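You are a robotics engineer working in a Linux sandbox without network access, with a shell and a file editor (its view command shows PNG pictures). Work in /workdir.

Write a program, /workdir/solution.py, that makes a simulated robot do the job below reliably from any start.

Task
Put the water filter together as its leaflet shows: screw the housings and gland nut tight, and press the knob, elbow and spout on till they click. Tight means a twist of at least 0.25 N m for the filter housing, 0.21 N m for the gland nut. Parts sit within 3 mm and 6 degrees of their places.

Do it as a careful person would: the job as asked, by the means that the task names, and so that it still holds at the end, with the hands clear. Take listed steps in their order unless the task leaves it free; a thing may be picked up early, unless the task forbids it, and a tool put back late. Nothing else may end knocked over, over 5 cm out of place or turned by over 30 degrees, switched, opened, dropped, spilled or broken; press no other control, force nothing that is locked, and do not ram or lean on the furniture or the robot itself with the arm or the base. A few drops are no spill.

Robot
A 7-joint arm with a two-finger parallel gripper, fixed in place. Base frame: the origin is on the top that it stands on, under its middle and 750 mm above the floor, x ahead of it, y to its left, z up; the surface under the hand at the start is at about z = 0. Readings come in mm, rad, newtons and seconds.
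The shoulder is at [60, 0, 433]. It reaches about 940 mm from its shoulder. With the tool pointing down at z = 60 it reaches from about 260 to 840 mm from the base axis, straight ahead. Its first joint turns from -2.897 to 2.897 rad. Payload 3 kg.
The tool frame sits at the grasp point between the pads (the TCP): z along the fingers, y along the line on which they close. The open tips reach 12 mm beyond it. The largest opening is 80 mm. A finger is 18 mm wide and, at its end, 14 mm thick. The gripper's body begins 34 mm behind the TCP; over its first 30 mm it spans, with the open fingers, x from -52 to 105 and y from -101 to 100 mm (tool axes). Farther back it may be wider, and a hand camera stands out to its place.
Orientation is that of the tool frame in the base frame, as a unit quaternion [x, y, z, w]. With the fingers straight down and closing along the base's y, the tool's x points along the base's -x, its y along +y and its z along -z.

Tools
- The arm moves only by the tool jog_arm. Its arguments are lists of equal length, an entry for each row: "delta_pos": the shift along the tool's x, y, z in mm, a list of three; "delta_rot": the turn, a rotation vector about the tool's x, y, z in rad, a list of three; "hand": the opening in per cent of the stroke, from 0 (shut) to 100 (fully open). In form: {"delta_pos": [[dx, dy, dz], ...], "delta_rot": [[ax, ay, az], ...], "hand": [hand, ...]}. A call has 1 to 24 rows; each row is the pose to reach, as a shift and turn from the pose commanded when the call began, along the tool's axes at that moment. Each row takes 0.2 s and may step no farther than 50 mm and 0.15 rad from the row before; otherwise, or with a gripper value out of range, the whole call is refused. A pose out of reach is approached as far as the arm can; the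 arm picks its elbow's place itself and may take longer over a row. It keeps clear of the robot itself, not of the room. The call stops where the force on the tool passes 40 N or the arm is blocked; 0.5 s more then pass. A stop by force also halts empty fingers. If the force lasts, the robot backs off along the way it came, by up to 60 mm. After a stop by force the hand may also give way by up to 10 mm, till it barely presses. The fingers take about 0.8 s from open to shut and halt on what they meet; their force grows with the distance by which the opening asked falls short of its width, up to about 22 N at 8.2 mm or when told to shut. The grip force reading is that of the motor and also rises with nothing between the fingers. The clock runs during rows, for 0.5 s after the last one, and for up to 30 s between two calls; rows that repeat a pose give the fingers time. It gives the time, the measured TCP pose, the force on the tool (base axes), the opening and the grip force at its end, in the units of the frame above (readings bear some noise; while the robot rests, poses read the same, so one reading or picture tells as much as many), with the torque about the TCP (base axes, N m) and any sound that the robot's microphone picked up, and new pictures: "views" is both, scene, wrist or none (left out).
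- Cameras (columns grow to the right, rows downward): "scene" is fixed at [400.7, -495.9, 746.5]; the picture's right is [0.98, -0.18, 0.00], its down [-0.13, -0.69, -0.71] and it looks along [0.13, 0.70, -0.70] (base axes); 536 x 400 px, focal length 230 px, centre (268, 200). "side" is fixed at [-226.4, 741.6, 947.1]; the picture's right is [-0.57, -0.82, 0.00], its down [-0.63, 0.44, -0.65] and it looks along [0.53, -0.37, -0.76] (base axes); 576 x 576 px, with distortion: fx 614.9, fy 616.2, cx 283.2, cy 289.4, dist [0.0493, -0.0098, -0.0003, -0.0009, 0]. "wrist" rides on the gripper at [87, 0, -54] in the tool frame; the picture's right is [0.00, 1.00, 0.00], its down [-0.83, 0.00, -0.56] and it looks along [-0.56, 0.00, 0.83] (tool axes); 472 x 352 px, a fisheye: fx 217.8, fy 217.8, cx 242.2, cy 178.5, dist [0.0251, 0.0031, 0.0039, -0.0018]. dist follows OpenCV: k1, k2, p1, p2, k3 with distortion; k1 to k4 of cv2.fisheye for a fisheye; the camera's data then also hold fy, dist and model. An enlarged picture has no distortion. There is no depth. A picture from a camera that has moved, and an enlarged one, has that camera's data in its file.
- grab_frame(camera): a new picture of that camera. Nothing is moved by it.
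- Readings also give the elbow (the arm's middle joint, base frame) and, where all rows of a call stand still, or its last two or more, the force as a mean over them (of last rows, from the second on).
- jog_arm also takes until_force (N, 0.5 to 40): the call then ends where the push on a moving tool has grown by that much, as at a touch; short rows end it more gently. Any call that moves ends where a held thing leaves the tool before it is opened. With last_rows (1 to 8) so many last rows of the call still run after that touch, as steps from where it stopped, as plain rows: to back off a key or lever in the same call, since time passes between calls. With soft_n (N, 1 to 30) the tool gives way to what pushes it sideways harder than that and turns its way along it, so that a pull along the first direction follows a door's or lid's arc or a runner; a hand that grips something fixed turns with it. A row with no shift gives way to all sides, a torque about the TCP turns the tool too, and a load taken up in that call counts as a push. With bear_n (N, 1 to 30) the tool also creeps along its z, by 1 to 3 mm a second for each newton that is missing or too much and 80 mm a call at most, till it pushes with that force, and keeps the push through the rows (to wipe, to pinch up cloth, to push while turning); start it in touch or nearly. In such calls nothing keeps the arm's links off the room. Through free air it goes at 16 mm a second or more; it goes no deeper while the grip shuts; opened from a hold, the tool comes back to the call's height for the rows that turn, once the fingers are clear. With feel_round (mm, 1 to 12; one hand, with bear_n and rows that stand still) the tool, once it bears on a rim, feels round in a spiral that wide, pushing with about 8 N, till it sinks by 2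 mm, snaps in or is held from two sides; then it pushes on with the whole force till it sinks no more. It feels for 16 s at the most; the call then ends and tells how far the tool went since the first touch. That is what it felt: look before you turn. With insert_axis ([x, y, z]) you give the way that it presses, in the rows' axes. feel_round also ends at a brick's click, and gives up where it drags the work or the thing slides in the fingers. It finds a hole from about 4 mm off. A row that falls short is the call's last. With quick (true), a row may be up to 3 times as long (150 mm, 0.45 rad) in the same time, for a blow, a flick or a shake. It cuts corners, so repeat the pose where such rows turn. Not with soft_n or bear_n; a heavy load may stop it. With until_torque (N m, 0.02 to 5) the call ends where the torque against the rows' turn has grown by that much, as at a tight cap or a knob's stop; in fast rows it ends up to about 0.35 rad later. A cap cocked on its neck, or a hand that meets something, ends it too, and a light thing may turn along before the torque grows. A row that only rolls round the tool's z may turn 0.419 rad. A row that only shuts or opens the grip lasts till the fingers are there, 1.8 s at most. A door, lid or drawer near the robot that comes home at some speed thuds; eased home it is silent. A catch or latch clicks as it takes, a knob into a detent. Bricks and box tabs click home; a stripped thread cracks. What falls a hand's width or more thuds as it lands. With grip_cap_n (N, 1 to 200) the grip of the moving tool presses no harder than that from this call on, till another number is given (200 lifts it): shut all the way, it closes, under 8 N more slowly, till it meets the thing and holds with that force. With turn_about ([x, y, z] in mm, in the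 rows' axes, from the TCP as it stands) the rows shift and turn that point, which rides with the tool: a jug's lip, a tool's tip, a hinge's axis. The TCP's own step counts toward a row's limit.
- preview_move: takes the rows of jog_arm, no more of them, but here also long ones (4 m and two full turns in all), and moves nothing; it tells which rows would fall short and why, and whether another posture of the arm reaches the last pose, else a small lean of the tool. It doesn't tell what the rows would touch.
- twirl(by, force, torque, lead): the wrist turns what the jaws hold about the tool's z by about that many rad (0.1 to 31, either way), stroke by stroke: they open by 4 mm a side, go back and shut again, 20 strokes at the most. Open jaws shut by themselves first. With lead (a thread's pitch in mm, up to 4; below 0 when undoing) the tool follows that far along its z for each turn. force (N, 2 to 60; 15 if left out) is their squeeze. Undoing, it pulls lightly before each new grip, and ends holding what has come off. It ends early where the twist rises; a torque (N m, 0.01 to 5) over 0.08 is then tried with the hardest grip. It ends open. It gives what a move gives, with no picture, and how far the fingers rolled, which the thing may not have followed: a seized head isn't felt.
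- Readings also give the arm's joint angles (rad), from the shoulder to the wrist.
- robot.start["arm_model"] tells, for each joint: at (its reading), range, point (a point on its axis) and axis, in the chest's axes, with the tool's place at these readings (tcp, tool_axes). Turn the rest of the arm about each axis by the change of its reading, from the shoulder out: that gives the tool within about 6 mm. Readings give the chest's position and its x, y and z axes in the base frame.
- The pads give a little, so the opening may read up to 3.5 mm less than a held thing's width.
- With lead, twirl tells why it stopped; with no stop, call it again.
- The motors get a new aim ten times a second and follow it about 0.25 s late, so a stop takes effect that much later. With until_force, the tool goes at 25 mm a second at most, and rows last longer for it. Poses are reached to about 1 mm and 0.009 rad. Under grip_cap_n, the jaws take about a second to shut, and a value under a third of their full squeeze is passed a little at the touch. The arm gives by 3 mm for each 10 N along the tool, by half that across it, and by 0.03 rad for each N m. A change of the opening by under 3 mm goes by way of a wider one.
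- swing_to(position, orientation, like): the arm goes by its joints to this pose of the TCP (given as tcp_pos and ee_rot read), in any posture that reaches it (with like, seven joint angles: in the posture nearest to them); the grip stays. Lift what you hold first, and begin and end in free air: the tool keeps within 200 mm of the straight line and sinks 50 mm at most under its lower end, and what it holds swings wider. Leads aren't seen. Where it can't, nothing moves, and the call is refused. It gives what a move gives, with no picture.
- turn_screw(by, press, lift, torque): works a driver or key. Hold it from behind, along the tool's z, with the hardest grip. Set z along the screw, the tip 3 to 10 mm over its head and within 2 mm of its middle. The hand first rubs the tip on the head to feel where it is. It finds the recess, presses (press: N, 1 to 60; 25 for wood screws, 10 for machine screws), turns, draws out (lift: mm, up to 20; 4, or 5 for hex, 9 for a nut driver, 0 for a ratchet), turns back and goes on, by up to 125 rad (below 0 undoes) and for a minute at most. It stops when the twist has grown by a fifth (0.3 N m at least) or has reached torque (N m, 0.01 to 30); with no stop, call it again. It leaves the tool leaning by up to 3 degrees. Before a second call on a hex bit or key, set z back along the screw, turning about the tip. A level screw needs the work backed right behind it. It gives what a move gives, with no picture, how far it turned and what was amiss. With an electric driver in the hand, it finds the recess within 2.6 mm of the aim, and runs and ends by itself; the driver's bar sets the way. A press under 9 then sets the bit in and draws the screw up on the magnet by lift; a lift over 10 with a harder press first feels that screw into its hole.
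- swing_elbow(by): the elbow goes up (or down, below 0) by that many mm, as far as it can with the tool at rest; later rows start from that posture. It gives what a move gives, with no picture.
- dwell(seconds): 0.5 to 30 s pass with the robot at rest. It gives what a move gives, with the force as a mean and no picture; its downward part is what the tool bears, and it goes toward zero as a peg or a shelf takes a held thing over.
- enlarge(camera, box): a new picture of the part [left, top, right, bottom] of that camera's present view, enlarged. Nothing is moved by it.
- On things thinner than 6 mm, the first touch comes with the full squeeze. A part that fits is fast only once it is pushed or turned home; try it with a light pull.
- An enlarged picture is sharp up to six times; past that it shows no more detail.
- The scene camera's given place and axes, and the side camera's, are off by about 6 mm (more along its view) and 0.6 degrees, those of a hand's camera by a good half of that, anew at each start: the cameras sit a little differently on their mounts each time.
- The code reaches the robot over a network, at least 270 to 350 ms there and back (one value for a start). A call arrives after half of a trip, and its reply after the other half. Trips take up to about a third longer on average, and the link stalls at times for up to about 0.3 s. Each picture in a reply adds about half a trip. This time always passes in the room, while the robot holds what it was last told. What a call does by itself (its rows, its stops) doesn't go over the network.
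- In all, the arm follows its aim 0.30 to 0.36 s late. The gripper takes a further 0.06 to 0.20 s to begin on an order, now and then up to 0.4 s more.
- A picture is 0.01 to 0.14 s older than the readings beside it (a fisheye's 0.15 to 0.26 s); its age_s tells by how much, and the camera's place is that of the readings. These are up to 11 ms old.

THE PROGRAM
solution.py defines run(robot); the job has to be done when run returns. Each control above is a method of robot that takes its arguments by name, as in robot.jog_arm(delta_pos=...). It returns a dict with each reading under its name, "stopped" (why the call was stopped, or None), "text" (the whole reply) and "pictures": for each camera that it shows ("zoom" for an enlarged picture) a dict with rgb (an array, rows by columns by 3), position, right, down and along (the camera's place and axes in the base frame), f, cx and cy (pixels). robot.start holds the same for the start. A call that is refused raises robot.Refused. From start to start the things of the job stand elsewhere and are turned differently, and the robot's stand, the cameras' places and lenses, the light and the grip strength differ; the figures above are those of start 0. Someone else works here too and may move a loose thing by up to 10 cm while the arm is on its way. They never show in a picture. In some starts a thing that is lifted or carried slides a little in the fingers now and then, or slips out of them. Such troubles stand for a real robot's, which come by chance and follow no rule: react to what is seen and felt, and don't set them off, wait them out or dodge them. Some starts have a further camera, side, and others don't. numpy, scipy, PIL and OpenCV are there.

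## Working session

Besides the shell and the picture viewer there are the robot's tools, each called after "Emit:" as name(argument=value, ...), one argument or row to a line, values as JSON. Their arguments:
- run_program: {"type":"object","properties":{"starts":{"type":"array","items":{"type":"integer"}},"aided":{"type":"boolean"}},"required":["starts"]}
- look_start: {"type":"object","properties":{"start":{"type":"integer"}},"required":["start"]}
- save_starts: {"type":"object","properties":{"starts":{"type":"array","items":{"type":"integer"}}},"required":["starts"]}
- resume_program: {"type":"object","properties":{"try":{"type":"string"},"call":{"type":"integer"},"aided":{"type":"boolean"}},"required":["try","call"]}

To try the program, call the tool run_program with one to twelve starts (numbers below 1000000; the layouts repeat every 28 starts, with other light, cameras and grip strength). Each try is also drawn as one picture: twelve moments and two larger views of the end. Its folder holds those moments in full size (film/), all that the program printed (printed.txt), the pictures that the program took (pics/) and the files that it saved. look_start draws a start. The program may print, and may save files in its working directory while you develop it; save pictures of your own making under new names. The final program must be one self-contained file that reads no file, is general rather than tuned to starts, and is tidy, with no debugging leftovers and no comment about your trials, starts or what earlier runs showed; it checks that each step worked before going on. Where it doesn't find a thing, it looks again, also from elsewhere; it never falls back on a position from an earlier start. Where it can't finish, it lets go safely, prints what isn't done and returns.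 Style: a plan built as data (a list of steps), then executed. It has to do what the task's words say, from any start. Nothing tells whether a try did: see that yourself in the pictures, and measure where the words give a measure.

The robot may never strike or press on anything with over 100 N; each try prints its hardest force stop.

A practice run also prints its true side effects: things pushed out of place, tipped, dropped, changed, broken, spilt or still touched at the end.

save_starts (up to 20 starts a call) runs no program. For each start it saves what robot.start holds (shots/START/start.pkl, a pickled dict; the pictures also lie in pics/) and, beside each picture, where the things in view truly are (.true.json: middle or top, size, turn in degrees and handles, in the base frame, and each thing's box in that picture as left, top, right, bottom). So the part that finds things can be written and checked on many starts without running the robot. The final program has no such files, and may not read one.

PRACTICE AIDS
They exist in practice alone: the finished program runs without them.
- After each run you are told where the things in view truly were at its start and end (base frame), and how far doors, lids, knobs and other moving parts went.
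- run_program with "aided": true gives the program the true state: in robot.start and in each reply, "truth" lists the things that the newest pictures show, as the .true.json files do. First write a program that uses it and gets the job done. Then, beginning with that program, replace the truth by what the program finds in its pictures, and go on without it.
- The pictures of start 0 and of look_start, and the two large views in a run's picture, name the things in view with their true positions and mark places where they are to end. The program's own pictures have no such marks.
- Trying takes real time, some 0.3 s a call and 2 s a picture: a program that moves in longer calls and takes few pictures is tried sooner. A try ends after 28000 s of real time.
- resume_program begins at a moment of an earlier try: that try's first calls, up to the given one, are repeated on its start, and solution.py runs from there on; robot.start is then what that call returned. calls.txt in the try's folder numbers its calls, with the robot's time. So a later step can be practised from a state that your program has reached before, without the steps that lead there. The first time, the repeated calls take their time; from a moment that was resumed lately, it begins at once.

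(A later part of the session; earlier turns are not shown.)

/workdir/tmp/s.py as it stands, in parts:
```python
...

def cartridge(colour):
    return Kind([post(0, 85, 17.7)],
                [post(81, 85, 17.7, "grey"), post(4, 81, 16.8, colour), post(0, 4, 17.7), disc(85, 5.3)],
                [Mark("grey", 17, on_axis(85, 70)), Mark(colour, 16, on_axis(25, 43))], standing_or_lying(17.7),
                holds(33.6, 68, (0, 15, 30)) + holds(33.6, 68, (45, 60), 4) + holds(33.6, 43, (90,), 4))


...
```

```bash
cd /workdir && grep -v '^  ' runs/029_start12/out.txt | sed 's/filter //;s/seal //;s/cartridge/cart/;s/valve //;s/swivel //' | cut -c1-200 | sed -n '16,200p'
```

```text
SRCH #50 spout True s0.75 (388.8,-36.1,10.0 y89 t0.0) err [0.5, 0.3, 0.0] tilt 1 views 20 cpu 0.1
STEP ring 1 #50 t76 cpu 22
PREP ring 1 at (223.3,-38.9,18.0 y-91 t0.0) err [-0.7, 0.1, 0.0] tilt 0 cost 9 lean 0 w55 to base cpu 0
CONF #56 ring 1 True s0.84 moved 0.5 (223.5,-39.3,18.0 y159 t0.0) err [-0.5, -0.3, 0.0] tilt 0
CONF #59 ring 1 True s0.83 moved 0.2 (223.3,-39.4,18.0 y159 t0.0) err [-0.7, -0.4, 0.0] tilt 0
GRIP ring 1 True gap 54.0 of 55 force 32.7
SIGHT #64 ring 1 foot moved [-0.1  0.4 -0.9] turned [-0.  -1.8  0. ] err [0.1, -0.3, 0.1] tilt 0 (before err [0.3, 0.1, -0.8] tilt 0) base moved [-0.2 -0.3] goal (264.4,459.9,36.0 y150 t0.0)
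LOWER ring 1 True dz -0.8 err [0.2, -0.4, 0.2] tilt 2
CONF #69 ring 1 True s0.76 moved 0.9 (265.4,459.1,32.0 y-90 t0.0) err [0.4, -0.9, -0.0] tilt 0
STEP ring 2 #69 t130 cpu 23
PREP ring 2 at (224.7,41.2,18.0 y-91 t0.0) err [-0.3, 0.2, 0.0] tilt 0 cost 8 lean 0 w55 to base cpu 0
CONF #74 ring 2 True s0.85 moved 0.5 (225.0,40.8,18.0 y-151 t0.0) err [0.0, -0.2, 0.0] tilt 0
CONF #77 ring 2 True s0.83 moved 0.1 (224.9,40.8,18.0 y-151 t0.0) err [-0.1, -0.2, 0.0] tilt 0
GRIP ring 2 True gap 52.9 of 55 force 33.6
SIGHT #82 ring 2 foot moved [-0.6  0.1 -0.8] turned [-0.  -0.8 -0. ] err [-1.1, 0.6, -0.0] tilt 0 (before err [-0.7, 0.2, -0.8] tilt 0) base moved [0.3 0.2] goal (265.0,378.0,36.0 y130 t0.0)
LOWER ring 2 True dz -1.5 err [-0.3, 0.4, -0.5] tilt 0
CONF #87 ring 2 True s0.74 moved 1.2 (266.1,376.8,32.0 y-90 t0.0) err [1.1, -1.2, 0.0] tilt 0
STEP ring 3 #87 t165 cpu 24
PREP ring 3 at (226.5,120.8,18.0 y-91 t0.0) err [-0.5, -0.2, 0.0] tilt 0 cost 7 lean 0 w55 to base cpu 0
CONF #92 ring 3 True s0.83 moved 0.0 (226.5,120.8,18.0 y-151 t0.0) err [-0.5, -0.2, 0.0] tilt 0
CONF #95 ring 3 True s0.82 moved 0.2 (226.4,120.5,18.0 y-151 t0.0) err [-0.6, -0.5, 0.0] tilt 0
GRIP ring 3 True gap 53.3 of 55 force 32.9
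SIGHT #100 ring 3 foot moved [-0.5 -0.  -0.7] turned [-0.  -0.4 -0. ] err [0.1, 0.0, -0.1] tilt 1 (before err [0.4, -0.3, -0.8] tilt 1) base moved [-0.2  0.3] goal (265.0,295.9,36.0 y130 t0.0)
LOWER ring 3 True dz 1.6 err [-0.5, 0.9, 0.6] tilt 0
CONF #105 ring 3 True s0.73 moved 1.4 (265.6,294.9,32.0 y-90 t0.0) err [0.6, -1.1, 0.0] tilt 0
STEP white cart #105 t199 cpu 24
PREP white cart at (362.3,490.5,0.0 y0 t0.0) err [-0.7, 0.5, -0.5] tilt 0 cost 2 lean 0 w33.6 to base cpu 0
CONF #109 white cart True s0.72 moved 0.8 (362.7,489.8,0.0 y80 t0.0) err [-0.3, -0.2, -0.5] tilt 0
CONF #112 white cart True s0.71 moved 0.1 (362.8,489.9,0.0 y80 t0.0) err [-0.2, -0.1, -0.5] tilt 0
GRIP white cart True gap 32.3 of 33.6 force 33.3
SIGHT #117 white cart foot moved [ 0.2 -0.  -1.4] turned [ 0.  -0.4  0. ] err [-0.4, -1.2, 0.8] tilt 0 (before err [-0.4, -0.7, -0.6] tilt 0) base moved [ 0.1 -0.1] goal (264.8,460.1,48.5 y90 t0.0)
LOWER white cart True dz 1.1 err [-0.4, -0.6, 1.1] tilt 1
CONF #122 white cart True s0.56 moved 0.4 (264.9,459.9,48.5 y-90 t0.0) err [-0.1, -1.1, 0.0] tilt 0
STEP black cart #122 t229 cpu 25
PREP black cart at (9.5,481.1,-0.0 y-0 t0.0) err [-0.5, 0.1, -0.5] tilt 0 cost 2 lean 0 w33.6 to base cpu 0
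CONF #127 black cart True s0.77 moved 0.1 (9.4,481.2,-0.0 y150 t0.0) err [-0.6, 0.2, -0.5] tilt 0
CONF #130 black cart True s0.73 moved 0.3 (9.2,481.2,0.0 y150 t0.0) err [-0.8, 0.2, -0.5] tilt 0
GRIP black cart True gap 33.3 of 33.6 force 33.1
SIGHT #135 black cart foot moved [ 1.4  0.2 -0.8] turned [ 0.  0. -0.] err [0.5, -0.4, 1.3] tilt 0 (before err [0.3, 0.9, 0.5] tilt 0) base moved [ 0.1 -0.5] goal (265.1,377.8,48.5 y110 t0.0)
LOWER black cart True dz 0.5 err [0.3, -0.3, 0.5] tilt 0
CONF #140 black cart True s0.71 moved 0.3 (265.4,378.0,48.5 y-90 t0.0) err [0.4, -0.0, 0.0] tilt 0
STEP orange cart #140 t261 cpu 25
PREP orange cart at (163.6,709.0,-0.0 y-0 t0.0) err [0.6, 1.0, -0.5] tilt 0 cost 5 lean 0 w33.6 to base cpu 0
CONF #145 orange cart True s0.80 moved 0.8 (163.4,708.2,-0.0 y110 t0.0) err [0.4, 0.2, -0.5] tilt 0
CONF #148 orange cart True s0.75 moved 0.2 (163.3,708.4,0.0 y110 t0.0) err [0.3, 0.4, -0.5] tilt 0
GRIP orange cart True gap 33.5 of 33.6 force 33.1
SIGHT #154 orange cart foot moved [ 1.3 -0.4  4.7] turned [-0.  -0.9  0. ] err [0.3, -0.9, 2.5] tilt 0 (before err [0.6, 1.1, 7.2] tilt 0) base moved [-0.2 -0.8] goal (265.0,295.2,48.5 y70 t0.0)
LOWER orange cart True dz 1.3 err [-0.3, -2.7, 1.3] tilt 0
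CONF #161 orange cart True s0.72 moved 0.7 (264.9,295.7,48.5 y-90 t0.0) err [-0.1, -0.3, 0.0] tilt 0
STEP housing 1 #161 t325 cpu 26
PREP housing 1 at (189.0,799.1,-0.0 y-0 t0.0) err [0.0, 1.1, 0.0] tilt 0 cost 6 lean 15 w54.6 to base cpu 0
CONF #165 housing 1 True s0.71 moved 1.9 (188.0,797.4,0.0 y-110 t0.0) err [-1.0, -0.6, 0.0] tilt 0
CONF #168 housing 1 True s0.68 moved 0.1 (188.1,797.5,0.0 y-110 t0.0) err [-0.9, -0.5, 0.0] tilt 0
GRIP housing 1 True gap 53.9 of 54.6 force 33.3
SIGHT #173 housing 1 foot moved [ 0.9  0.1 -1. ] turned [-0. -0. -0.] err [-0.3, -0.0, 1.6] tilt 0 (before err [-0.7, -0.5, 0.4] tilt 0) base moved [0.3 1.1] goal (264.8,460.1,45.3 y-120 t0.0)
LOWER housing 1 True dz 1.1 err [0.2, 0.2, 1.4] tilt 0
CONF #179 housing 1 True s0.68 moved 0.3 (264.5,460.1,45.3 y-90 t0.0) err [-0.5, 0.1, 0.3] tilt 0
STROKES (0, 1, 3.0)
CONF #214 housing 1 True s0.71 moved 0.3 (264.1,460.2,35.8 y-90 t0.0) err [0.1, 0.2, -0.2] tilt 0
STEP housing 2 #214 t505 cpu 27
PREP housing 2 at (376.8,715.3,0.0 y-0 t0.0) err [0.8, 1.3, 0.0] tilt 0 cost 5 lean 0 w54.6 to base cpu 0
CONF #218 housing 2 True s0.66 moved 1.1 (376.5,714.2,0.0 y140 t0.0) err [0.5, 0.2, 0.0] tilt 0
CONF #221 housing 2 True s0.55 moved 0.1 (376.5,714.2,0.0 y140 t0.0) err [0.5, 0.2, 0.0] tilt 0
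GRIP housing 2 True gap 54.0 of 54.6 force 33.2
SIGHT #226 housing 2 foot moved [0. 0. 0.] turned [0. 0. 0.] err [0.4, 0.2, -0.6] tilt 0 (before err [0.4, 0.2, -0.6] tilt 0) base moved [0.4 0.5] goal (264.8,379.0,45.3 y120 t0.0)
LOWER housing 2 True dz -0.2 err [0.4, 0.1, 0.1] tilt 0
CONF #232 housing 2 True s0.69 moved 1.0 (264.5,377.6,45.3 y-90 t0.0) err [0.5, -0.4, 0.3] tilt 0
STROKES (0, 2, 3.0)
CONF #267 housing 2 True s0.68 moved 0.7 (264.5,377.7,35.8 y-90 t0.0) err [0.5, -0.3, -0.2] tilt 0
STEP housing 3 #267 t684 cpu 28
PREP housing 3 at (106.6,502.1,-0.0 y-0 t0.0) err [-0.4, 0.1, 0.0] tilt 0 cost 3 lean 0 w54.6 to base cpu 0
CONF #271 housing 3 True s0.69 moved 0.5 (106.9,501.7,0.0 y80 t0.0) err [-0.1, -0.3, 0.0] tilt 0
CONF #274 housing 3 True s0.62 moved 0.0 (106.9,501.7,0.0 y80 t0.0) err [-0.1, -0.3, 0.0] tilt 0
GRIP housing 3 True gap 54.2 of 54.6 force 33.3
SIGHT #279 housing 3 foot moved [0. 0. 0.] turned [0. 0. 0.] err [-0.1, -0.3, -0.3] tilt 0 (before err [-0.1, -0.3, -0.3] tilt 0) base moved [ 0.1 -1. ] goal (264.5,295.3,45.3 y60 t0.0)
LOWER housing 3 True dz 0.0 err [0.4, -0.6, 0.3] tilt 0
CONF #285 housing 3 True s0.68 moved 0.5 (264.0,295.2,45.3 y-90 t0.0) err [-0.0, -0.8, 0.3] tilt 0
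STROKES (0, 2, 3.0)
CONF #320 housing 3 True s0.67 moved 0.5 (264.3,295.2,35.8 y-90 t0.0) err [0.3, -0.8, -0.2] tilt 0
STEP spindle #320 t860 cpu 30
SRCH #328 spindle True s0.84 (409.9,-113.3,-0.0 y0 t0.0) err [-0.1, -0.3, -0.0] tilt 0 views 2 cpu 0.2
PREP spindle at (409.9,-113.3,-0.0 y0 t0.0) err [-0.1, -0.3, -0.0] tilt 0 cost 8 lean 0 w7 to base cpu 0
CONF #332 spindle True s0.82 moved 12.7 (405.1,-109.6,-10.8 y140 t1.9) err [-5.5, 3.9, -10.8] tilt 0
PREP spindle at (405.1,-109.6,-10.8 y140 t1.9) err [-5.5, 3.9, -10.8] tilt 0 cost 8 lean 0 w7 to base cpu 0
CONF #336 spindle True s0.83 moved 1.5 (406.3,-108.9,-10.8 y118 t1.9) err [-4.2, 4.6, -10.8] tilt 0
PREP spindle at (406.3,-108.9,-10.8 y118 t1.9) err [-4.2, 4.6, -10.8] tilt 0 cost 8 lean 0 w7 to base cpu 0
CONF #341 spindle True s0.83 moved 1.4 (405.5,-109.9,-10.8 y146 t1.9) err [-5.1, 3.5, -10.8] tilt 0
PREP spindle at (405.5,-109.9,-10.8 y146 t1.9) err [-5.1, 3.5, -10.8] tilt 0 cost 8 lean 0 w7 to base cpu 0
CONF #345 spindle True s0.83 moved 0.7 (405.8,-109.3,-10.8 y137 t1.9) err [-4.8, 4.2, -10.8] tilt 0
CONF #348 spindle True s0.82 moved 11.9 (408.4,-112.4,-0.3 y146 t2.7) err [-0.9, -0.1, -0.3] tilt 0
PREP spindle at (408.4,-112.4,-0.3 y146 t2.7) err [-0.9, -0.1, -0.3] tilt 0 cost 8 lean 0 w7 to base cpu 0
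CONF #354 spindle True s0.80 moved 0.5 (408.9,-112.6,-0.3 y137 t2.7) err [-0.4, -0.3, -0.3] tilt 0
CONF #357 spindle True s0.81 moved 0.6 (408.3,-112.6,-0.3 y139 t2.7) err [-1.0, -0.2, -0.3] tilt 0
GRIP spindle True gap 6.4 of 7 force 32.8
SIGHT #363 spindle foot moved [-1.7  0.   0.3] turned [ 0.  -0.5 -0. ] err [-1.3, -1.1, -0.8] tilt 3 (before err [0.0, -0.4, -0.5] tilt 3) base moved [-0.1  0.9] goal (238.5,219.5,32.0 y-150 t0.0)
LOWER spindle True dz -0.7 err [-1.8, -0.9, -0.7] tilt 2
CONF #369 spindle True s0.76 moved 1.0 (239.2,219.7,32.0 y-90 t0.0) err [0.2, -0.3, 0.0] tilt 0
STEP gland nut #369 t947 cpu 36
SRCH #377 gland nut True s0.87 (339.8,-116.2,-0.0 y0 t0.0) err [-0.2, -0.2, -0.0] tilt 0 views 2 cpu 0.2
PREP gland nut at (339.8,-116.2,-0.0 y0 t0.0) err [-0.2, -0.2, -0.0] tilt 0 cost 9 lean 0 w30.6 to base cpu 0
CONF #382 gland nut True s0.82 moved 0.3 (340.1,-116.4,-0.0 y90 t0.0) err [0.1, -0.4, -0.0] tilt 0
PREP gland nut at (340.1,-116.4,-0.0 y90 t0.0) err [-52.9, 3.6, -0.0] tilt 0 cost 9 lean 0 w30.6 to base cpu 0
CONF #390 gland nut False s0.01 moved 0.0 (340.1,-116.4,-0.0 y100 t0.0) err [-52.9, 3.6, -0.0] tilt 0
SRCH #398 gland nut True s0.86 (392.8,-120.1,-0.0 y-0 t0.0) err [-0.2, -0.1, -0.0] tilt 0 views 2 cpu 0.2
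PREP gland nut at (392.8,-120.1,-0.0 y-0 t0.0) err [-0.2, -0.1, -0.0] tilt 0 cost 10 lean 0 w30.6 to base cpu 0
CONF #403 gland nut True s0.86 moved 0.3 (392.6,-119.9,-0.0 y120 t0.0) err [-0.4, 0.1, -0.0] tilt 0
CONF #406 gland nut True s0.85 moved 0.1 (392.5,-119.9,-0.0 y120 t0.0) err [-0.5, 0.1, -0.0] tilt 0
GRIP gland nut True gap 29.7 of 30.6 force 32.3
SIGHT #412 gland nut foot moved [ 0.1 -0.  -0.6] turned [ 0.   0.1 -0. ] err [0.0, -0.3, 0.1] tilt 0 (before err [-0.1, -0.4, -0.5] tilt 0) base moved [-0.1  0.3] goal (238.3,219.4,43.4 y-150 t0.0)
LOWER gland nut True dz 0.5 err [-0.1, -0.4, 0.9] tilt 0
CONF #417 gland nut True s0.66 moved 0.2 (238.2,219.3,43.4 y-90 t0.0) err [0.2, -0.7, 0.4] tilt 0
STROKES (36, 8, 0.45)
MOVED #480 ring [265.0, 296.0, 34.0] -> [263.0, 294.0, 34.0] tilt 0 tcp [237. 219.  52.]
MOVED #495 white cart [265.0, 461.0, 91.0] -> [264.0, 458.0, 91.0] tilt 0 tcp [238. 219.  52.]
MOVED #499 ring [263.0, 294.0, 34.0] -> [266.0, 293.0, 34.0] tilt 0 tcp [239. 220.  51.]
MOVED #499 ring [265.0, 378.0, 34.0] -> [266.0, 375.0, 34.0] tilt 0 tcp [239. 220.  51.]
MOVED #499 ring [265.0, 460.0, 34.0] -> [264.0, 457.0, 34.0] tilt 0 tcp [239. 220.  51.]
MOVED #499 spindle [239.0, 220.0, 54.0] -> [241.0, 217.0, 54.0] tilt 0 tcp [239. 220.  51.]
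MOVED #499 housing [264.0, 296.0, 96.0] -> [266.0, 294.0, 96.0] tilt 0 tcp [239. 220.  51.]
MOVED #500 housing [264.0, 460.0, 96.0] -> [264.0, 457.0, 96.0] tilt 0 tcp [238. 219.  51.]
MOVED #500 housing [264.0, 378.0, 96.0] -> [265.0, 375.0, 96.0] tilt 0 tcp [238. 219.  51.]
MOVED #501 black cart [265.0, 378.0, 91.0] -> [266.0, 375.0, 91.0] tilt 0 tcp [239. 220.  51.]
MOVED #503 orange cart [265.0, 296.0, 91.0] -> [266.0, 293.0, 91.0] tilt 0 tcp [239. 220.  51.]
CONF #516 gland nut True s0.56 moved 0.1 (241.0,216.0,39.0 y-90 t0.0) err [-0.0, -0.0, 0.0] tilt 0
STEP knob #516 t1311 cpu 42
SRCH #526 knob True s0.84 (479.5,113.5,-0.0 y0 t0.0) err [-0.5, -0.5, -1.0] tilt 0 views 2 cpu 0.1
PREP knob at (479.5,113.5,-0.0 y0 t0.0) err [-0.5, -0.5, -1.0] tilt 0 cost 9 lean 0 w28 to base cpu 0
CONF #530 knob True s0.83 moved 0.3 (479.6,113.3,-0.0 y-60 t0.0) err [-0.4, -0.7, -1.0] tilt 0
CONF #533 knob True s0.82 moved 0.4 (479.9,113.0,0.0 y-60 t0.0) err [-0.1, -1.0, -1.0] tilt 0
GRIP knob True gap 26.2 of 28 force 33.3
SIGHT #538 knob foot moved [ 1.2 -0.5 -1.4] turned [-0.   2.8  0. ] err [-0.2, -0.2, 1.0] tilt 0 (before err [0.5, -0.8, -0.4] tilt 0) base moved [ 0.2 -0.1] goal (241.3,215.9,64.0 y-70 t0.0)
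LOWER knob True dz 1.1 err [-1.1, 0.4, 1.1] tilt 0
CONF #547 knob True s0.85 moved 0.6 (241.1,216.0,64.0 y-89 t0.0) err [-0.9, -0.0, 0.0] tilt 0
STEP inlet elbow #547 t1366 cpu 44
SRCH #556 inlet elbow True s0.76 (275.6,-136.0,8.0 y86 t90.0) err [-0.7, -0.0, -0.0] tilt 90 views 2 cpu 0.2
PREP inlet elbow at (275.6,-136.0,8.0 y86 t90.0) err [-0.7, -0.0, -0.0] tilt 90 cost 61 lean 90 w33 to table cpu 9
CONF #560 inlet elbow True s0.69 moved 0.4 (275.2,-135.9,8.0 y86 t90.0) err [-1.1, 0.1, -0.0] tilt 90
CONF #563 inlet elbow True s0.72 moved 0.2 (275.1,-136.0,8.0 y86 t90.0) err [-1.2, -0.0, 0.0] tilt 90
GRIP inlet elbow True gap 32.1 of 33 force 32.5
SIGHT #569 inlet elbow foot moved [-0.2  0.1 -1.4] turned [ 0.1  2.6 -0.1] err [-0.6, -0.8, -0.1] tilt 90 (before err [-0.6, -0.6, -0.6] tilt 90) base moved [0. 0.] goal (28.1,492.3,8.0 y144 t90.0)
LOWER inlet elbow True dz 0.7 err [-0.9, -1.1, 0.7] tilt 88
PREP inlet elbow at (28.1,492.3,8.0 y144 t90.0) err [-0.5, 0.1, 0.0] tilt 90 cost 38 lean 45 w33 to board cpu 2
CONF #577 inlet elbow True s0.66 moved 1.1 (27.3,491.7,8.0 y144 t90.0) err [-1.4, -0.4, -0.0] tilt 90
CONF #580 inlet elbow True s0.67 moved 0.1 (27.3,491.7,8.0 y144 t90.0) err [-1.3, -0.5, 0.0] tilt 90
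GRIP inlet elbow True gap 32.3 of 33 force 32.9
SIGHT #586 inlet elbow foot moved [-0.2  0.9  0.9] turned [ 0.   1.3 -0. ] err [-1.5, -0.1, 1.0] tilt 0 (before err [-0.3, 0.8, 1.5] tilt 0) base moved [0. 0.] goal (390.8,97.4,10.0 y89 t0.0)
LOWER inlet elbow True dz 1.0 err [-1.4, -0.6, 1.0] tilt 1
PREP inlet elbow at (390.8,97.4,10.0 y89 t0.0) err [-0.1, -1.1, 0.0] tilt 2 cost 9 lean 25 w16 to base cpu 0
CONF #596 inlet elbow True s0.67 moved 1.0 (390.8,98.4,10.0 y90 t0.0) err [-0.2, -0.1, 0.0] tilt 2
CONF #599 inlet elbow True s0.51 moved 1.2 (391.8,100.7,8.8 y91 t4.2) err [0.1, 0.8, -0.6] tilt 2
GRIP inlet elbow True gap 14.9 of 16 force 32.8
SIGHT #604 inlet elbow foot moved [-3.1 -0.4 -0.7] turned [ 0.  -4.7 -0. ] err [-0.5, 0.3, 1.1] tilt 5 (before err [-0.1, 1.0, -0.2] tilt 5) base moved [-0.  -0.6] goal (263.5,518.0,31.5 y91 t0.0)
LOWER inlet elbow True dz 1.3 err [-0.6, 0.5, 0.9] tilt 0
CONF #613 inlet elbow True s0.55 moved 0.5 (263.4,517.5,31.5 y91 t0.0) err [-0.7, -1.0, -0.5] tilt 0
STEP spout #613 t1521 cpu 65
PREP spout at (388.8,-36.1,10.0 y89 t0.0) err [0.5, 0.3, 0.0] tilt 1 cost 7 lean 0 w10 to base cpu 0
CONF #619 spout True s0.87 moved 22.0 (392.3,4.5,-1.3 y90 t14.1) err [2.1, 21.4, -5.7] tilt 1
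PREP spout at (392.3,4.5,-1.3 y90 t14.1) err [2.1, 21.4, -5.7] tilt 1 cost 6 lean 0 w10 to base cpu 0
CONF #623 spout True s0.87 moved 0.9 (392.7,3.7,-1.3 y89 t14.1) err [2.5, 20.7, -5.7] tilt 1
CONF #626 spout True s0.65 moved 0.9 (392.6,2.8,-1.3 y89 t14.1) err [2.5, 19.7, -5.7] tilt 1
GRIP spout True gap 8.4 of 10 force 32.8
SIGHT #631 spout foot moved [0. 0. 0.] turned [0. 0. 0.] err [-18.0, -0.2, -9.8] tilt 15 (before err [-18.0, -0.2, -9.8] tilt 15) base moved [-0.6  0.5] goal (296.2,216.9,32.0 y-179 t0.0)
LOWER spout True dz -1.9 err [-18.4, -0.5, -9.8] tilt 16
SIGHT #642 spout foot moved [0. 0. 0.] turned [0. 0. 0.] err [-17.9, 0.4, -9.8] tilt 16 (before err [-17.9, 0.4, -9.8] tilt 16) base moved [0.1 0.1] goal (296.4,217.0,32.0 y-179 t0.0)
LOWER spout True dz -2.3 err [-18.4, -0.4, -10.1] tilt 16
SIGHT #653 spout foot moved [0. 0. 0.] turned [0. 0. 0.] err [-18.6, 0.3, -9.6] tilt 16 (before err [-18.6, 0.3, -9.6] tilt 16) base moved [0.3 0. ] goal (296.7,217.1,32.0 y-179 t0.0)
LOWER spout True dz -1.9 err [-18.1, -0.3, -9.7] tilt 16
PRINT spout: the swivel spout would not go on
SIGHT #665 spout foot moved [0. 0. 0.] turned [0. 0. 0.] err [-12.5, 13.7, -9.9] tilt 16 (before err [-12.5, 13.7, -9.9] tilt 16) base moved [0. 0.] goal (389.3,-36.6,10.0 y134 t0.0)
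LOWER spout True dz -2.2 err [-12.1, 13.9, -10.0] tilt 16
PREP spout at (389.3,-36.6,10.0 y134 t0.0) err [-21.2, -30.4, 70.0] tilt 90 cost 6 lean 0 w10 to base cpu 0
CONF #675 spout False s0.25 moved 0.0 (389.3,-36.6,10.0 y134 t0.0) err [-21.2, -30.4, 70.0] tilt 90
SRCH #681 spout True s0.62 (457.9,-28.0,15.0 y-144 t90.0) err [-1.0, -2.7, -1.0] tilt 90 views 2 cpu 1.0
PREP spout at (457.9,-28.0,15.0 y-144 t90.0) err [-1.0, -2.7, -1.0] tilt 90 cost 20 lean 65 w10 to base cpu 0
CONF #685 spout True s0.78 moved 5.7 (463.8,-20.3,4.3 y-138 t88.2) err [0.9, -2.9, -6.3] tilt 90
PRINT spout: the hand cannot get at the swivel spout
SRCH #693 spout True s0.72 (462.5,-20.3,4.3 y-139 t88.2) err [0.2, -1.7, -6.3] tilt 90 views 2 cpu 1.0
PRINT spout: the hand cannot get at the swivel spout
SRCH #702 spout True s0.63 (467.7,-18.0,4.3 y-136 t88.2) err [4.0, -2.3, -6.3] tilt 90 views 2 cpu 0.9
PRINT spout: the hand cannot get at the swivel spout
PRINT Stopped: the hand cannot get at the spout
PRINT Not done: spout, press it in
END t1698 cpu 85
FINAL ring [64.7  0.2 34. ] 0 279
FINAL white cart [-100.3    1.3   91. ] 0 105
```

```bash
cd /workdir && cat > lg.sh <<'EOF'
#!/bin/bash
# lg.sh RUN START [from-regex] [to-regex] ; A=1 shows the calls too
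f=$(ls -d /workdir/runs/*$1_start$2)/out.txt
sed -n "/${3:-.}/,/${4:-ZZZZ}/p" $f | if [ -z "$A" ]; then grep -v '^  '; else cat; fi | sed 's/filter //;s/seal //;s/cartridge/cart/;s/valve //;s/swivel //;s/inlet //;s/gland //;s/, /,/g;s/until_//;s/r=0,0,0 //;s/-0,/0,/g' | cut -c1-${W:-190}
EOF
chmod +x lg.sh; A=1 ./lg.sh 029 12 'STROKES (36' 'STEP valve knob' | awk 'NR<12 || NR>52' | cut -c1-170
```

```text
STROKES (36,8,0.45)
  #418 jog_a n=1 d=0,0,0 h=39.6 > t1040 p 237.8,220.2,120.7 F 0.4,-0.1,-0.7 M 0.01,-0.03,-0.03 g 39.5  
  #419 swing  > t1043 p 273.9,137.3,113.1 F -0.4,0.4,0 M 0.01,0.01,0 g 39.5  
  #420 swing  > t1045 p 237.9,218.8,125.7 F 0.6,0.4,-0.6 M 0.04,-0.02,0 g 39.5  
  #421 jog_a n=15 d=-41.5,0,57.1 r=0,0,-0 h=39.6 force=5 > t1049 p 237.9,219.4,54.8 F -0.3,-0.2,0.3 M -0.01,0.02,-0.03 g 39.5  
  #422 jog_a n=5 d=0,0,0 r=0,0,-0 h=0.0 > t1051 p 237.8,219.4,54.8 F -0.4,1,-0.5 M 0,0.01,0.02 g 29.9  
  #423 jog_a n=6 d=-0.4,0,0.6 r=-0.265,0,0.364 h=0.0 torque=0.31 > t1053 p 238,219.5,54.8 F 2.5,1.4,0.8 M 0,0.04,0.01 g 29.9  
  #424 jog_a n=8 d=0.3,0,-0.5 r=0.265,0,-0.364 h=0.0 > t1056 p 238.4,219.3,54.8 F 0.2,0.3,-0.1 M -0.06,0.02,-0.01 g 30.0  
  #425 jog_a n=6 d=-0.4,0,0.6 r=-0.265,0,0.364 h=0.0 torque=0.31 > t1059 p 238.2,219.1,54.7 F 1.9,2.1,0.5 M 0,0.04,0.05 g 30.1  
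  #426 jog_a n=8 d=0.4,0,-0.5 r=0.265,0,-0.364 h=0.0 > t1062 p 237.8,219.7,54.6 F 2.1,2.9,0.2 M 0,-0.02,0 g 30.3  
  #427 jog_a n=6 d=-0.4,0,0.6 r=-0.265,0,0.364 h=0.0 torque=0.31 > t1064 p 237.9,219.8,54.5 F -2.3,1.8,1 M -0.01,-0.01,-0.02 g 30.3  
  #469 jog_a n=6 d=-0.4,0,0.6 r=-0.265,0,0.364 h=0.0 torque=0.31 > t1185 p 237.7,219,52.5 F 2.2,0.2,0 M -0.01,0.02,0.03 g 30.1  
  #470 jog_a n=8 d=0.3,0,-0.5 r=0.265,0,-0.364 h=0.0 > t1188 p 237.5,219.3,52.5 F 1.1,-0.4,0.8 M -0.01,0.01,-0.02 g 30.2  
  #471 jog_a n=6 d=-0.4,0,0.6 r=-0.265,0,0.364 h=0.0 torque=0.31 > t1191 p 237.5,219.3,52.4 F -3.2,0.3,1.7 M -0.05,-0.04,0 g 30.2  
  #472 jog_a n=8 d=0.4,0,-0.5 r=0.265,0,-0.364 h=0.0 > t1194 p 238,218.6,53 F -2.3,-1.6,-0.2 M -0.02,0.05,0.03 g 30.1  
  #473 jog_a n=6 d=-0.4,0,0.6 r=-0.265,0,0.364 h=0.0 torque=0.31 > t1196 p 237.8,218.4,52.9 F -2.4,-2.8,3.2 M 0.02,0,0.02 g 30.1  
  #474 jog_a n=8 d=0.3,0,-0.5 r=0.265,0,-0.364 h=0.0 > t1200 p 237.8,218.7,53.1 F -0.8,0.4,0 M -0.03,0.02,-0.01 g 30.1  
  #475 jog_a n=6 d=-0.4,0,0.6 r=-0.265,0,0.364 h=0.0 torque=0.31 > t1202 p 237.6,218.6,53 F -0.9,-2.2,5.4 M 0.04,-0.02,0.02 g 30.1  
  #476 jog_a n=8 d=0.4,0,-0.5 r=0.265,0,-0.364 h=0.0 > t1205 p 237.8,218.7,52.1 F -1.4,-1.9,0.5 M -0.06,0.04,0.03 g 29.5  
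  #477 jog_a n=6 d=-0.5,0,0.6 r=-0.265,0,0.364 h=0.0 torque=0.31 > t1207 p 237.5,218.5,52 F -3,-0.4,0.6 M -0.01,-0.09,0 g 29.4  
  #478 jog_a n=8 d=0.4,0,-0.5 r=0.265,0,-0.364 h=0.0 > t1211 p 237,219.2,52 F -2.2,-2.1,0.5 M 0.04,-0.01,0.06 g 29.3  
  #479 jog_a n=6 d=-0.4,0,0.5 r=-0.265,0,0.364 h=0.0 torque=0.31 > t1213 p 237.1,219.3,51.9 F -5,-0.1,-0.8 M 0.05,-0.04,0.04 g 29.3  
  #480 jog_a n=8 d=0.3,0,-0.4 r=0.265,0,-0.364 h=0.0 > t1218 p 237.1,219,52.1 F 0.3,1,-1.1 M 0,-0.05,0.01 g 29.6  
MOVED #480 ring [265.0,296.0,34.0] -> [263.0,294.0,34.0] tilt 0 tcp [237. 219.  52.]
  #481 jog_a n=6 d=-0.4,0,0.5 r=-0.265,0,0.364 h=0.0 torque=0.31 > t1220 p 237.2,219.1,52 F -2.6,-2,-0.5 M 0.09,-0.02,0.01 g 29.6  
  #482 jog_a n=8 d=0.4,0,-0.5 r=0.265,0,-0.364 h=0.0 > t1224 p 237.2,219.3,52.7 F -4,-0.4,0.6 M -0.08,0.07,0 g 29.9  
  #483 jog_a n=6 d=-0.4,0,0.6 r=-0.265,0,0.364 h=0.0 torque=0.31 > t1226 p 237.4,219.2,52.6 F -3.7,-1.2,4.7 M -0.08,-0.09,0.06 g 29.9  
  #484 jog_a n=8 d=0.3,0,-0.5 r=0.265,0,-0.364 h=0.0 > t1229 p 237.2,219.2,52 F -0.1,-2,-0.3 M -0.05,0.03,-0.05 g 30.3  
  #485 jog_a n=6 d=-0.4,0,0.6 r=-0.265,0,0.364 h=0.0 torque=0.31 > t1231 p 237.4,219.2,51.9 F 0.4,-2.1,3.1 M -0.08,0,0.02 g 30.2  
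  #486 jog_a n=8 d=0.4,0,-0.5 r=0.265,0,-0.364 h=0.0 > t1235 p 237.4,219,51.2 F -2.1,-0.7,1 M 0.05,0.07,-0.01 g 30.3  
  #487 jog_a n=6 d=-0.5,0,0.6 r=-0.265,0,0.364 h=0.0 torque=0.31 > t1237 p 237.4,219,51.1 F -3.2,-5.9,0.8 M 0.04,0.04,0.01 g 30.3  
  #488 jog_a n=8 d=0.4,0,-0.5 r=0.265,0,-0.364 h=0.0 > t1241 p 237,219.3,51.4 F -2.2,-0.8,0.2 M -0.04,0,0.02 g 30.3  
  #489 jog_a n=6 d=-0.4,0,0.6 r=-0.265,0,0.364 h=0.0 torque=0.31 > t1243 p 237.7,219.2,51.4 F -3.4,0.8,4.5 M -0.06,-0.05,0.03 g 30.2  
  #490 jog_a n=8 d=0.3,0,-0.5 r=0.265,0,-0.364 h=0.0 > t1247 p 237.1,219.4,51.4 F 0.8,-0.2,2.1 M -0.01,-0.03,0.04 g 30.0  
  #491 jog_a n=6 d=-0.4,0,0.5 r=-0.265,0,0.364 h=0.0 torque=0.31 > t1249 p 238.3,219.3,51.4 F 1.2,1.4,0.8 M 0.02,-0.08,0.01 g 29.9  
  #492 jog_a n=8 d=0.4,0,-0.4 r=0.265,0,-0.364 h=0.0 > t1252 p 238.2,218.9,51.4 F 1.9,-1.5,0.7 M 0,0.07,0.04 g 29.8  
  #493 jog_a n=6 d=-0.4,0,0.5 r=-0.265,0,0.364 h=0.0 torque=0.31 > t1254 p 238.6,218.7,51.4 F 4.3,-3.7,1.7 M 0.12,0.12,-0.07 g 29.8  
  #494 jog_a n=8 d=0.3,0,-0.5 r=0.265,0,-0.364 h=0.0 > t1258 p 237.8,219.1,51.8 F 0.8,1.1,0.5 M -0.03,-0.13,0.04 g 30.0  
  #495 jog_a n=6 d=-0.4,0,0.6 r=-0.265,0,0.364 h=0.0 torque=0.31 > t1260 p 238.4,219.1,52 F 0.2,2.8,8.2 M 0.07,0.09,0.01 g 30.0  
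MOVED #495 white cart [265.0,461.0,91.0] -> [264.0,458.0,91.0] tilt 0 tcp [238. 219.  52.]
  #496 jog_a n=8 d=0.3,0,-0.5 r=0.265,0,-0.364 h=0.0 > t1264 p 237.6,218.9,52.1 F -0.6,-1.8,-0.9 M 0.02,0.03,0.06 g 29.8  
  #497 jog_a n=6 d=-0.4,0,0.6 r=-0.265,0,0.364 h=0.0 torque=0.31 > t1266 p 238.5,219.3,51.9 F -1.1,1.1,7.5 M -0.06,-0.01,0.02 g 29.9  
  #498 jog_a n=8 d=0.4,0,-0.5 r=0.265,0,-0.364 h=0.0 > t1270 p 237.3,219.5,50.7 F -1.2,0,0.6 M -0.03,-0.1,0.02 g 30.1  
  #499 jog_a n=6 d=-0.4,0,0.6 r=-0.265,0,0.364 h=0.0 torque=0.31 > t1272 p 239.4,219.7,50.6 F 5.5,-0.7,-0.2 M 0.05,0.14,-0.06 g 30.1  
MOVED #499 ring [263.0,294.0,34.0] -> [266.0,293.0,34.0] tilt 0 tcp [239. 220.  51.]
MOVED #499 ring [265.0,378.0,34.0] -> [266.0,375.0,34.0] tilt 0 tcp [239. 220.  51.]
MOVED #499 ring [265.0,460.0,34.0] -> [264.0,457.0,34.0] tilt 0 tcp [239. 220.  51.]
MOVED #499 spindle [239.0,220.0,54.0] -> [241.0,217.0,54.0] tilt 0 tcp [239. 220.  51.]
MOVED #499 housing [264.0,296.0,96.0] -> [266.0,294.0,96.0] tilt 0 tcp [239. 220.  51.]
  #500 jog_a n=8 d=0.3,0,-0.5 r=0.265,0,-0.364 h=0.0 > t1276 p 237.7,219.2,51 F 1.6,2.1,0.4 M -0.03,-0.05,0.05 g 30.2  
MOVED #500 housing [264.0,460.0,96.0] -> [264.0,457.0,96.0] tilt 0 tcp [238. 219.  51.]
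MOVED #500 housing [264.0,378.0,96.0] -> [265.0,375.0,96.0] tilt 0 tcp [238. 219.  51.]
  #501 jog_a n=6 d=-0.4,0,0.6 r=-0.265,0,0.364 h=0.0 torque=0.31 > t1278 p 238.9,219.9,50.9 F 0.7,3.9,5.5 M -0.1,0.01,0.06 g 30.2  
MOVED #501 black cart [265.0,378.0,91.0] -> [266.0,375.0,91.0] tilt 0 tcp [239. 220.  51.]
  #502 jog_a n=8 d=0.4,0,-0.5 r=0.265,0,-0.364 h=0.0 > t1282 p 237.5,219.5,51 F -0.2,0,0 M -0.01,-0.04,0.02 g 30.1  
  #503 jog_a n=6 d=-0.5,0,0.5 r=-0.265,0,0.364 h=0.0 torque=0.31 > t1284 p 239.4,219.9,51.1 F 3.6,2.3,4.1 M 0.09,-0.18,0.04 g 30.1  
MOVED #503 orange cart [265.0,296.0,91.0] -> [266.0,293.0,91.0] tilt 0 tcp [239. 220.  51.]
  #504 jog_a n=8 d=0.4,0,-0.4 r=0.265,0,-0.364 h=0.0 > t1288 p 237.9,219.1,50.3 F 0.4,1,-0.4 M 0.1,0.07,0 g 29.8  
  #505 jog_a n=6 d=-0.4,0,0.5 r=-0.265,0,0.364 h=0.0 torque=0.31 > t1290 p 239.6,219.9,50.8 F 5.4,2.5,0.2 M -0.09,-0.05,0.05 g 29.7  
  #506 jog_a n=8 d=0.3,0,-0.5 r=0.265,0,-0.364 h=0.0 > t1294 p 238.1,218.8,50.8 F 2.3,2.3,0.3 M -0.1,-0.17,0.09 g 29.4  
  #507 jog_a n=6 d=-0.4,0,0.6 r=-0.265,0,0.364 h=0.0 torque=0.31 > t1296 p 239.4,220.1,50.6 F 6.1,3.4,5.2 M -0.07,-0.13,0.37 g 29.4  
  #508 jog_a n=8 d=0.4,0,-0.5 r=0.265,0,-0.364 h=0.0 > t1300 p 237.6,219.4,50.2 F -0.8,-0.7,-0.2 M 0.13,-0.03,-0.08 g 29.7  
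  #509 jog_a n=2 d=-0.3,0,0.5 r=-0.029,0,0.04 h=0.0 > t1301 p 237.7,219.6,50.2 F 2.6,-1.5,-0.3 M -0.16,0.28,0.26 g 29.7  
  #510 jog_a n=2 d=0,0,-0 r=-0.03,0,0.041 h=0.0 > t1302 p 237.9,219.8,50.2 F 3.7,-1.2,-0.8 M -0.23,0.32,0.44 g 29.7  
  #511 jog_a n=2 d=-0.1,0,-0 r=-0.029,0,0.04 h=0.0 > t1304 p 238.1,219.9,50.2 F -1.2,3.1,-0.6 M 0.03,0.09,0.28 g 29.9  
  #512 jog_a n=2 d=0,0,0 r=-0.03,0,0.041 h=0.0 > t1305 p 237.9,220.4,50.1 F -0.2,1.3,2.1 M -0.12,0.08,0.49 g 30.0  
  #513 jog_a n=2 d=0,0,0 r=-0.029,0,0.04 h=0.0 > t1306 p 237.9,220.9,50 F -1.5,5.2,0.2 M -0.05,0.19,0.4 g 30.1  
  #514 jog_a n=1 d=0,0,0 h=39.6 > t1308 p 237.9,220.9,49.9 F -0.8,-0.8,-0.5 M -0.03,-0.03,-0.02 g 40.2  
  #515 jog_a n=8 d=44.1,0,-60.7 h=39.6 > t1311 p 239.3,217.9,124.8 F 0.2,-0.4,0.5 M 0,0,-0.02 g 40.2  
CONF #516 nut True s0.56 moved 0.1 (241.0,216.0,39.0 y-90 t0.0) err [-0.0,-0.0,0.0] tilt 0
STEP knob #516 t1311 cpu 42
```

```bash
cd /workdir && A=1 ./lg.sh 029 3 'STEP seal ring 2' | head -60
```

```text
STEP ring 2 #66 t124 cpu 22
PREP ring 2 at (92.1,-162.2,18.0 y-180 t0.0) err [-0.9,-0.2,0.0] tilt 0 cost 15 lean 30 w55 to base cpu 0
  #67 jog_a n=1 d=0,0,0 h=68.0 > t126 p 510.5,-215.3,106.2 F -0.4,0.3,0.3 M 0.01,-0.01,0 g 67.9  
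  #68 swing  > t130 p 253.9,-230.9,126.1 F 0.9,0.4,-0.8 M 0,0,0.02 g 67.9  
  #69 swing  > t132 p 91.7,-162.4,105.6 F -0.5,-0.2,0.1 M -0.01,-0.02,-0.03 g 67.9  
  #70 jog_a n=1 d=0,0,0 h=68.0 > t133 p 91.9,-162,105.3 F -0.2,0.5,0.1 M -0.03,0.02,0 g 67.9  
CONF #71 ring 2 True s0.72 moved 0.2 (92.3,-162.2,18.0 y-80 t0.0) err [-0.7,-0.2,0.0] tilt 0
  #72 jog_a n=1 d=0,0.2,-0 r=0,0,0 h=68.0 > t135 p 91.9,-161.9,105.3 F 0,0.2,-0.2 M -0.03,-0.04,-0.01 g 67.9  
  #73 jog_a n=16 d=-37.5,0,64.9 r=0,0,0 h=68.0 force=5 > t139 p 92.1,-162.3,30.3 F -0.8,0.3,0.2 M -0.03,0.01,0.01 g 67.9  
CONF #74 ring 2 False s0.00 moved 0.0 (92.3,-162.2,18.0 y-80 t0.0) err [-0.7,-0.2,0.0] tilt 0
  #75 jog_a n=1 d=0,0,0 h=68.0 > t141 p 92.3,-162.3,30.3 F -0.7,0.3,0.7 M -0.01,-0.02,-0.01 g 67.9  
  #76 jog_a n=7 d=37.5,0,-64.9 r=0,0,0 h=68.0 > t144 p 91.5,-162.1,104.9 F 0,0.3,0 M 0.04,0.02,-0.02 g 67.9  
  #77 swing  > t146 p 40.4,-117.5,147.1 F -0.7,0.4,-0.4 M -0.01,-0.02,0 g 67.9  
  #78 swing  > t148 p 269.4,-162.1,224.2 F -1.2,-0.3,0.1 M 0.02,0.03,0.03 g 67.9  
  #79 jog_a n=1 d=0,0,0 h=68.0 > t150 p 269.2,-162.2,224 F -0.2,0.9,-0.2 M 0,0,-0.03 g 67.9  
  #81 swing  > t154 p -4.7,-300.6,229.9 F -0.2,0.1,-0.1 M 0,-0.01,0 g 67.9  
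  #82 jog_a n=1 d=0,0,0 h=68.0 > t155 p -4.6,-300.6,230 F -0.3,-0.5,-0.2 M 0.02,-0.04,0.01 g 67.9  
SRCH #83 ring 2 True s0.82 (92.1,-161.9,18.0 y-180 t0.0) err [-0.9,0.1,-0.0] tilt 0 views 2 cpu 0.1
PREP ring 2 at (92.1,-161.9,18.0 y-180 t0.0) err [-0.9,0.1,-0.0] tilt 0 cost 15 lean 30 w55 to base cpu 0
  #84 jog_a n=1 d=0,0,0 h=68.0 > t157 p -4.6,-300.6,230 F 0,0.3,-0.2 M -0.01,-0.01,0 g 67.9  
  #85 swing  > t160 p 160.1,-124.1,222.2 F 0.7,-0.4,-0.6 M 0,-0.01,-0.03 g 67.9  
  #86 swing  > t162 p 140.6,-224,133.1 F -0.1,-0.1,0 M 0,0.01,0.02 g 67.9  
  #87 swing  > t164 p 91.7,-161.6,105.6 F -0.4,-0.7,-0.4 M 0,-0.01,0.01 g 67.9  
  #88 jog_a n=1 d=0,0,0 h=68.0 > t165 p 92,-161.6,105.4 F 0.3,-0.3,0.5 M -0.01,-0.01,0.03 g 67.9  
CONF #89 ring 2 True s0.72 moved 0.1 (92.2,-162.0,18.0 y-80 t0.0) err [-0.8,0.0,-0.0] tilt 0
  #90 jog_a n=1 d=-0.1,0,-0 r=0,0,0 h=68.0 > t167 p 92,-161.6,105.4 F 0.3,0.6,0.4 M 0,-0.02,-0.02 g 67.9  
  #91 jog_a n=15 d=-37.5,0,64.9 r=0,0,0 h=68.0 force=5 > t171 p 92.4,-161.5,30.5 F -0.4,-0.3,-0.7 M 0,0.02,0.01 g 67.9  
CONF #92 ring 2 False s0.00 moved 0.0 (92.2,-162.0,18.0 y-80 t0.0) err [-0.8,0.0,-0.0] tilt 0
  #93 jog_a n=1 d=0,0,0 h=68.0 > t173 p 92.4,-161.5,30.5 F -0.1,0.5,0.2 M -0.02,-0.01,-0.01 g 67.9  
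  #94 jog_a n=7 d=37.5,0,-64.9 r=0,0,0 h=68.0 > t175 p 91.6,-162.6,105.4 F -0.2,-0.1,0.6 M -0.01,-0.01,0.02 g 67.9  
  #95 swing  > t177 p 137.9,-139.5,122.5 F -0.1,0.2,-0.5 M -0.01,0.04,0.03 g 67.9  
  #96 swing  > t180 p 269.6,-162.1,224.2 F 0.5,0.4,0.1 M 0.02,-0.02,0 g 67.9  
  #97 jog_a n=1 d=0,0,0 h=68.0 > t181 p 269.4,-162,224 F -0.4,1.1,0.3 M 0,0.03,-0.03 g 67.9  
  #99 swing  > t185 p -4.5,-300.6,230.4 F 0.3,0.7,-0.4 M -0.01,-0.03,-0.03 g 67.9  
  #100 jog_a n=1 d=0,0,0 h=68.0 > t186 p -4.3,-300.6,230.4 F -0.1,0.1,-0.6 M 0,-0.02,0.03 g 67.9  
SRCH #101 ring 2 True s0.83 (92.2,-162.0,18.0 y-180 t0.0) err [-0.8,0.0,-0.0] tilt 0 views 2 cpu 0.1
PREP ring 2 at (92.2,-162.0,18.0 y-180 t0.0) err [-0.8,0.0,-0.0] tilt 0 cost 15 lean 30 w55 to base cpu 0
  #102 jog_a n=1 d=0,0,0 h=68.0 > t188 p -4.3,-300.7,230.4 F 0,-0.3,0.3 M 0.01,0.01,0 g 67.9  
  #103 swing  > t191 p 95,-198,204.9 F 0.9,0.1,-0.1 M 0.01,-0.01,0.01 g 67.9  
  #104 swing  > t193 p 135.6,-165.3,115 F -0.1,0.6,0 M 0.02,0.01,-0.02 g 67.9  
  #105 swing  > t195 p 91.7,-162.1,104.9 F -0.1,-0.5,1 M 0,0,-0.02 g 67.9  
  #106 jog_a n=1 d=0,0,0 h=68.0 > t196 p 91.9,-162.1,104.9 F -0.1,-0.5,0.1 M 0.03,-0.01,0.01 g 67.9  
CONF #107 ring 2 True s0.71 moved 0.4 (92.1,-161.6,18.0 y-80 t0.0) err [-0.9,0.4,-0.0] tilt 0
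  #108 jog_a n=1 d=0.3,0,0.2 r=0,0,0 h=68.0 > t198 p 91.9,-162.1,104.9 F 0.7,0.2,-0.2 M 0,-0.01,0.04 g 67.9  
  #109 jog_a n=15 d=-37.5,0,64.9 r=0,0,0 h=68.0 force=5 > t202 p 92.3,-161.3,29.7 F 0.5,0.9,-0.1 M 0.02,0.02,0 g 67.9  
CONF #110 ring 2 False s0.00 moved 0.0 (92.1,-161.6,18.0 y-80 t0.0) err [-0.9,0.4,-0.0] tilt 0
  #111 jog_a n=1 d=0,0,0 h=68.0 > t204 p 92.3,-161.3,29.7 F 0.8,-0.1,-0.2 M -0.01,0,0.04 g 67.9  
  #112 jog_a n=7 d=37.5,0,-64.9 r=0,0,0 h=68.0 > t206 p 91.5,-161.7,105.1 F -0.9,-0.5,-0.5 M 0,0.02,0 g 67.9  
  #113 swing  > t208 p 151.1,-109.6,131.7 F -0.1,-0.7,0 M -0.01,0,0.01 g 67.9  
  #114 swing  > t211 p 269.5,-161.2,224.4 F 0.1,0.2,0.1 M 0,0,0 g 67.9  
  #115 jog_a n=1 d=0,0,0 h=68.0 > t212 p 269.2,-161.3,224.2 F 0.4,-0.6,0.1 M 0.01,0,0.05 g 67.9  
  #117 swing  > t216 p -4.9,-300.6,230.4 F 0.4,0.5,0.3 M 0.01,-0.03,0 g 67.9  
  #118 jog_a n=1 d=0,0,0 h=68.0 > t218 p -4.8,-300.6,230.4 F 0.2,-0.6,0.4 M -0.03,0.03,0 g 67.9  
SRCH #119 ring 2 True s0.83 (92.2,-162.0,18.0 y-180 t0.0) err [-0.8,0.0,-0.0] tilt 0 views 2 cpu 0.1
PREP ring 2 at (92.2,-162.0,18.0 y-180 t0.0) err [-0.8,0.0,-0.0] tilt 0 cost 15 lean 30 w55 to base cpu 0
  #120 jog_a n=1 d=0,0,0 h=68.0 > t220 p -4.8,-300.6,230.4 F 0.7,-0.7,1 M 0,0,0.02 g 67.9  
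  #121 swing  > t223 p 320.3,-146,199.8 F -0.7,-0.7,-0.7 M -0.02,0.01,0 g 67.9  
  #122 swing  > t225 p 99,-163.5,107.2 F 0.7,-0.6,0.6 M -0.02,0,-0.01 g 67.9  
  #123 swing  > t227 p 92.6,-162.2,105.9 F 0.9,1.1,-0.5 M -0.01,0.02,0.01 g 67.9  
  #124 jog_a n=1 d=0,0,0 h=68.0 > t228 p 92.5,-162.5,105.9 F 0.6,0.4,-0.6 M 0.03,0.01,-0.02 g 67.9  
```

```bash
cd /workdir && grep -n -B6 -A6 'stopped on its way' runs/029_start3/out.txt | cut -c1-260; grep -h GRIP runs/029_start*/out.txt | grep 'ring 1'; grep -n -B3 -A3 'cannot get' runs/029_start3/out.txt | cut -c1-200
```

```text
179-  #180 jog_a n=15 d=-37.4,-0,65 r=-0,-0,0 h=68.0 until_force=5 > t327 p 92.8,-162.5,29.3 F 0.5,0.5,0.2 M -0.03,0,0.01 g 68.0  
180-CONF #181 seal ring 2 False s0.00 moved 0.0 (92.2,-162.9,16.6 y-89 t0.4) err [-0.8, -0.9, -1.4] tilt 0
181-  #182 jog_a n=1 d=0,0,0 r=0,0,0 h=68.0 > t329 p 92.7,-162.4,29.3 F 0.4,-0.4,-0.2 M -0.03,-0.02,-0.01 g 68.0  
182-  #183 jog_a n=7 d=37.4,-0,-65 r=-0,-0,0 h=68.0 > t331 p 93.8,-162.1,103.9 F 0.2,0.2,-0.5 M 0.01,-0.02,-0.04 g 68.0  
183-  #184 swing_to {'position': [75.83, -134.2, 114.97]} REFUSED it found no way there; nothing moved
184-  #185 jog_a n=4 d=30.4,-16.7,5 r=0.09,0.159,-0.013 h=68.0 > t334 p 84.7,-147.2,109.5 F 0.3,0.2,-0.3 M 0.01,-0.03,-0.04 g 68.0  ["out of reach, approached as far as the arm can: row 3 (row 3: the arm would meet the robot's body; short by 4.0 mm and 0.017 r
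185:PRINT seal ring 2: the arm was stopped on its way
186-  #186 jog_a n=1 d=-0,0,-0 r=0,0,0 h=80.0 > t335 p 84.7,-147.3,109.5 F -0.2,-0.5,0.6 M 0,-0.01,0.02 g 80.1  
187-  #187 jog_a n=7 d=46,-3.4,-66 r=0,0,0 h=80.0 > t338 p 84.3,-146.4,189.9 F -0.4,-1.1,0.4 M 0.01,-0.01,0 g 80.1  
188-  #188 swing  > t340 p 269.4,-162.9,222.4 F 0.5,0.5,0.5 M 0,-0.05,-0.03 g 80.1  
189-  #189 jog_a n=1 d=-0,0,0 r=0,0,0 h=80.0 > t341 p 269.2,-162.9,222.4 F -0.2,-0.4,-0.2 M -0.03,0.06,0.02 g 80.1  
190-  #191 swing  > t346 p -4.8,-301.8,229.2 F 1.1,-0.3,0.5 M 0.02,-0.01,-0.03 g 80.1  
191-  #192 jog_a n=1 d=-0,0,0 r=0,0,0 h=80.0 > t347 p -4.7,-301.7,229.2 F -0.3,0.3,-1.1 M 0.02,0.02,-0.02 g 80.1  
GRIP seal ring 1 True gap 54.0 of 55 force 32.7
GRIP seal ring 1 True gap 53.8 of 55 force 28.6
GRIP seal ring 1 True gap 53.9 of 55 force 21.0
GRIP seal ring 1 True gap 53.6 of 55 force 40.7
196-  #196 swing  > t354 p 92.1,-161.6,105.1 F -1.1,0,0.8 M -0.01,-0.01,0 g 68.0  
197-  #197 jog_a n=1 d=-0,0,0 r=0,0,0 h=68.0 > t355 p 92.1,-161.9,105.1 F -0.5,-0.5,-0.4 M -0.01,0,-0.02 g 68.0  
198-CONF #198 seal ring 2 True s0.75 moved 2.9 (91.8,-160.3,19.7 y-79 t20.7) err [-1.2, 2.4, 1.6] tilt 0
199:PRINT seal ring 2: the hand cannot get at the seal ring 2
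200-  #199 jog_a n=1 d=-0,0,0 r=0,0,0 h=80.0 > t357 p 92.1,-161.8,105.1 F -0.3,0.6,-0.4 M -0.01,0.01,-0.05 g 79.9  
201-  #200 jog_a n=8 d=42.3,-0,-73.2 r=0,0,0 h=80.0 > t360 p 92.6,-162.6,189.9 F -0.1,-0.2,-0.3 M 0,-0.02,-0.01 g 79.9  
202-  #201 swing  > t363 p 268.8,-159.9,225.4 F 0.1,0,-0.1 M 0,0.01,0.03 g 79.9  
```

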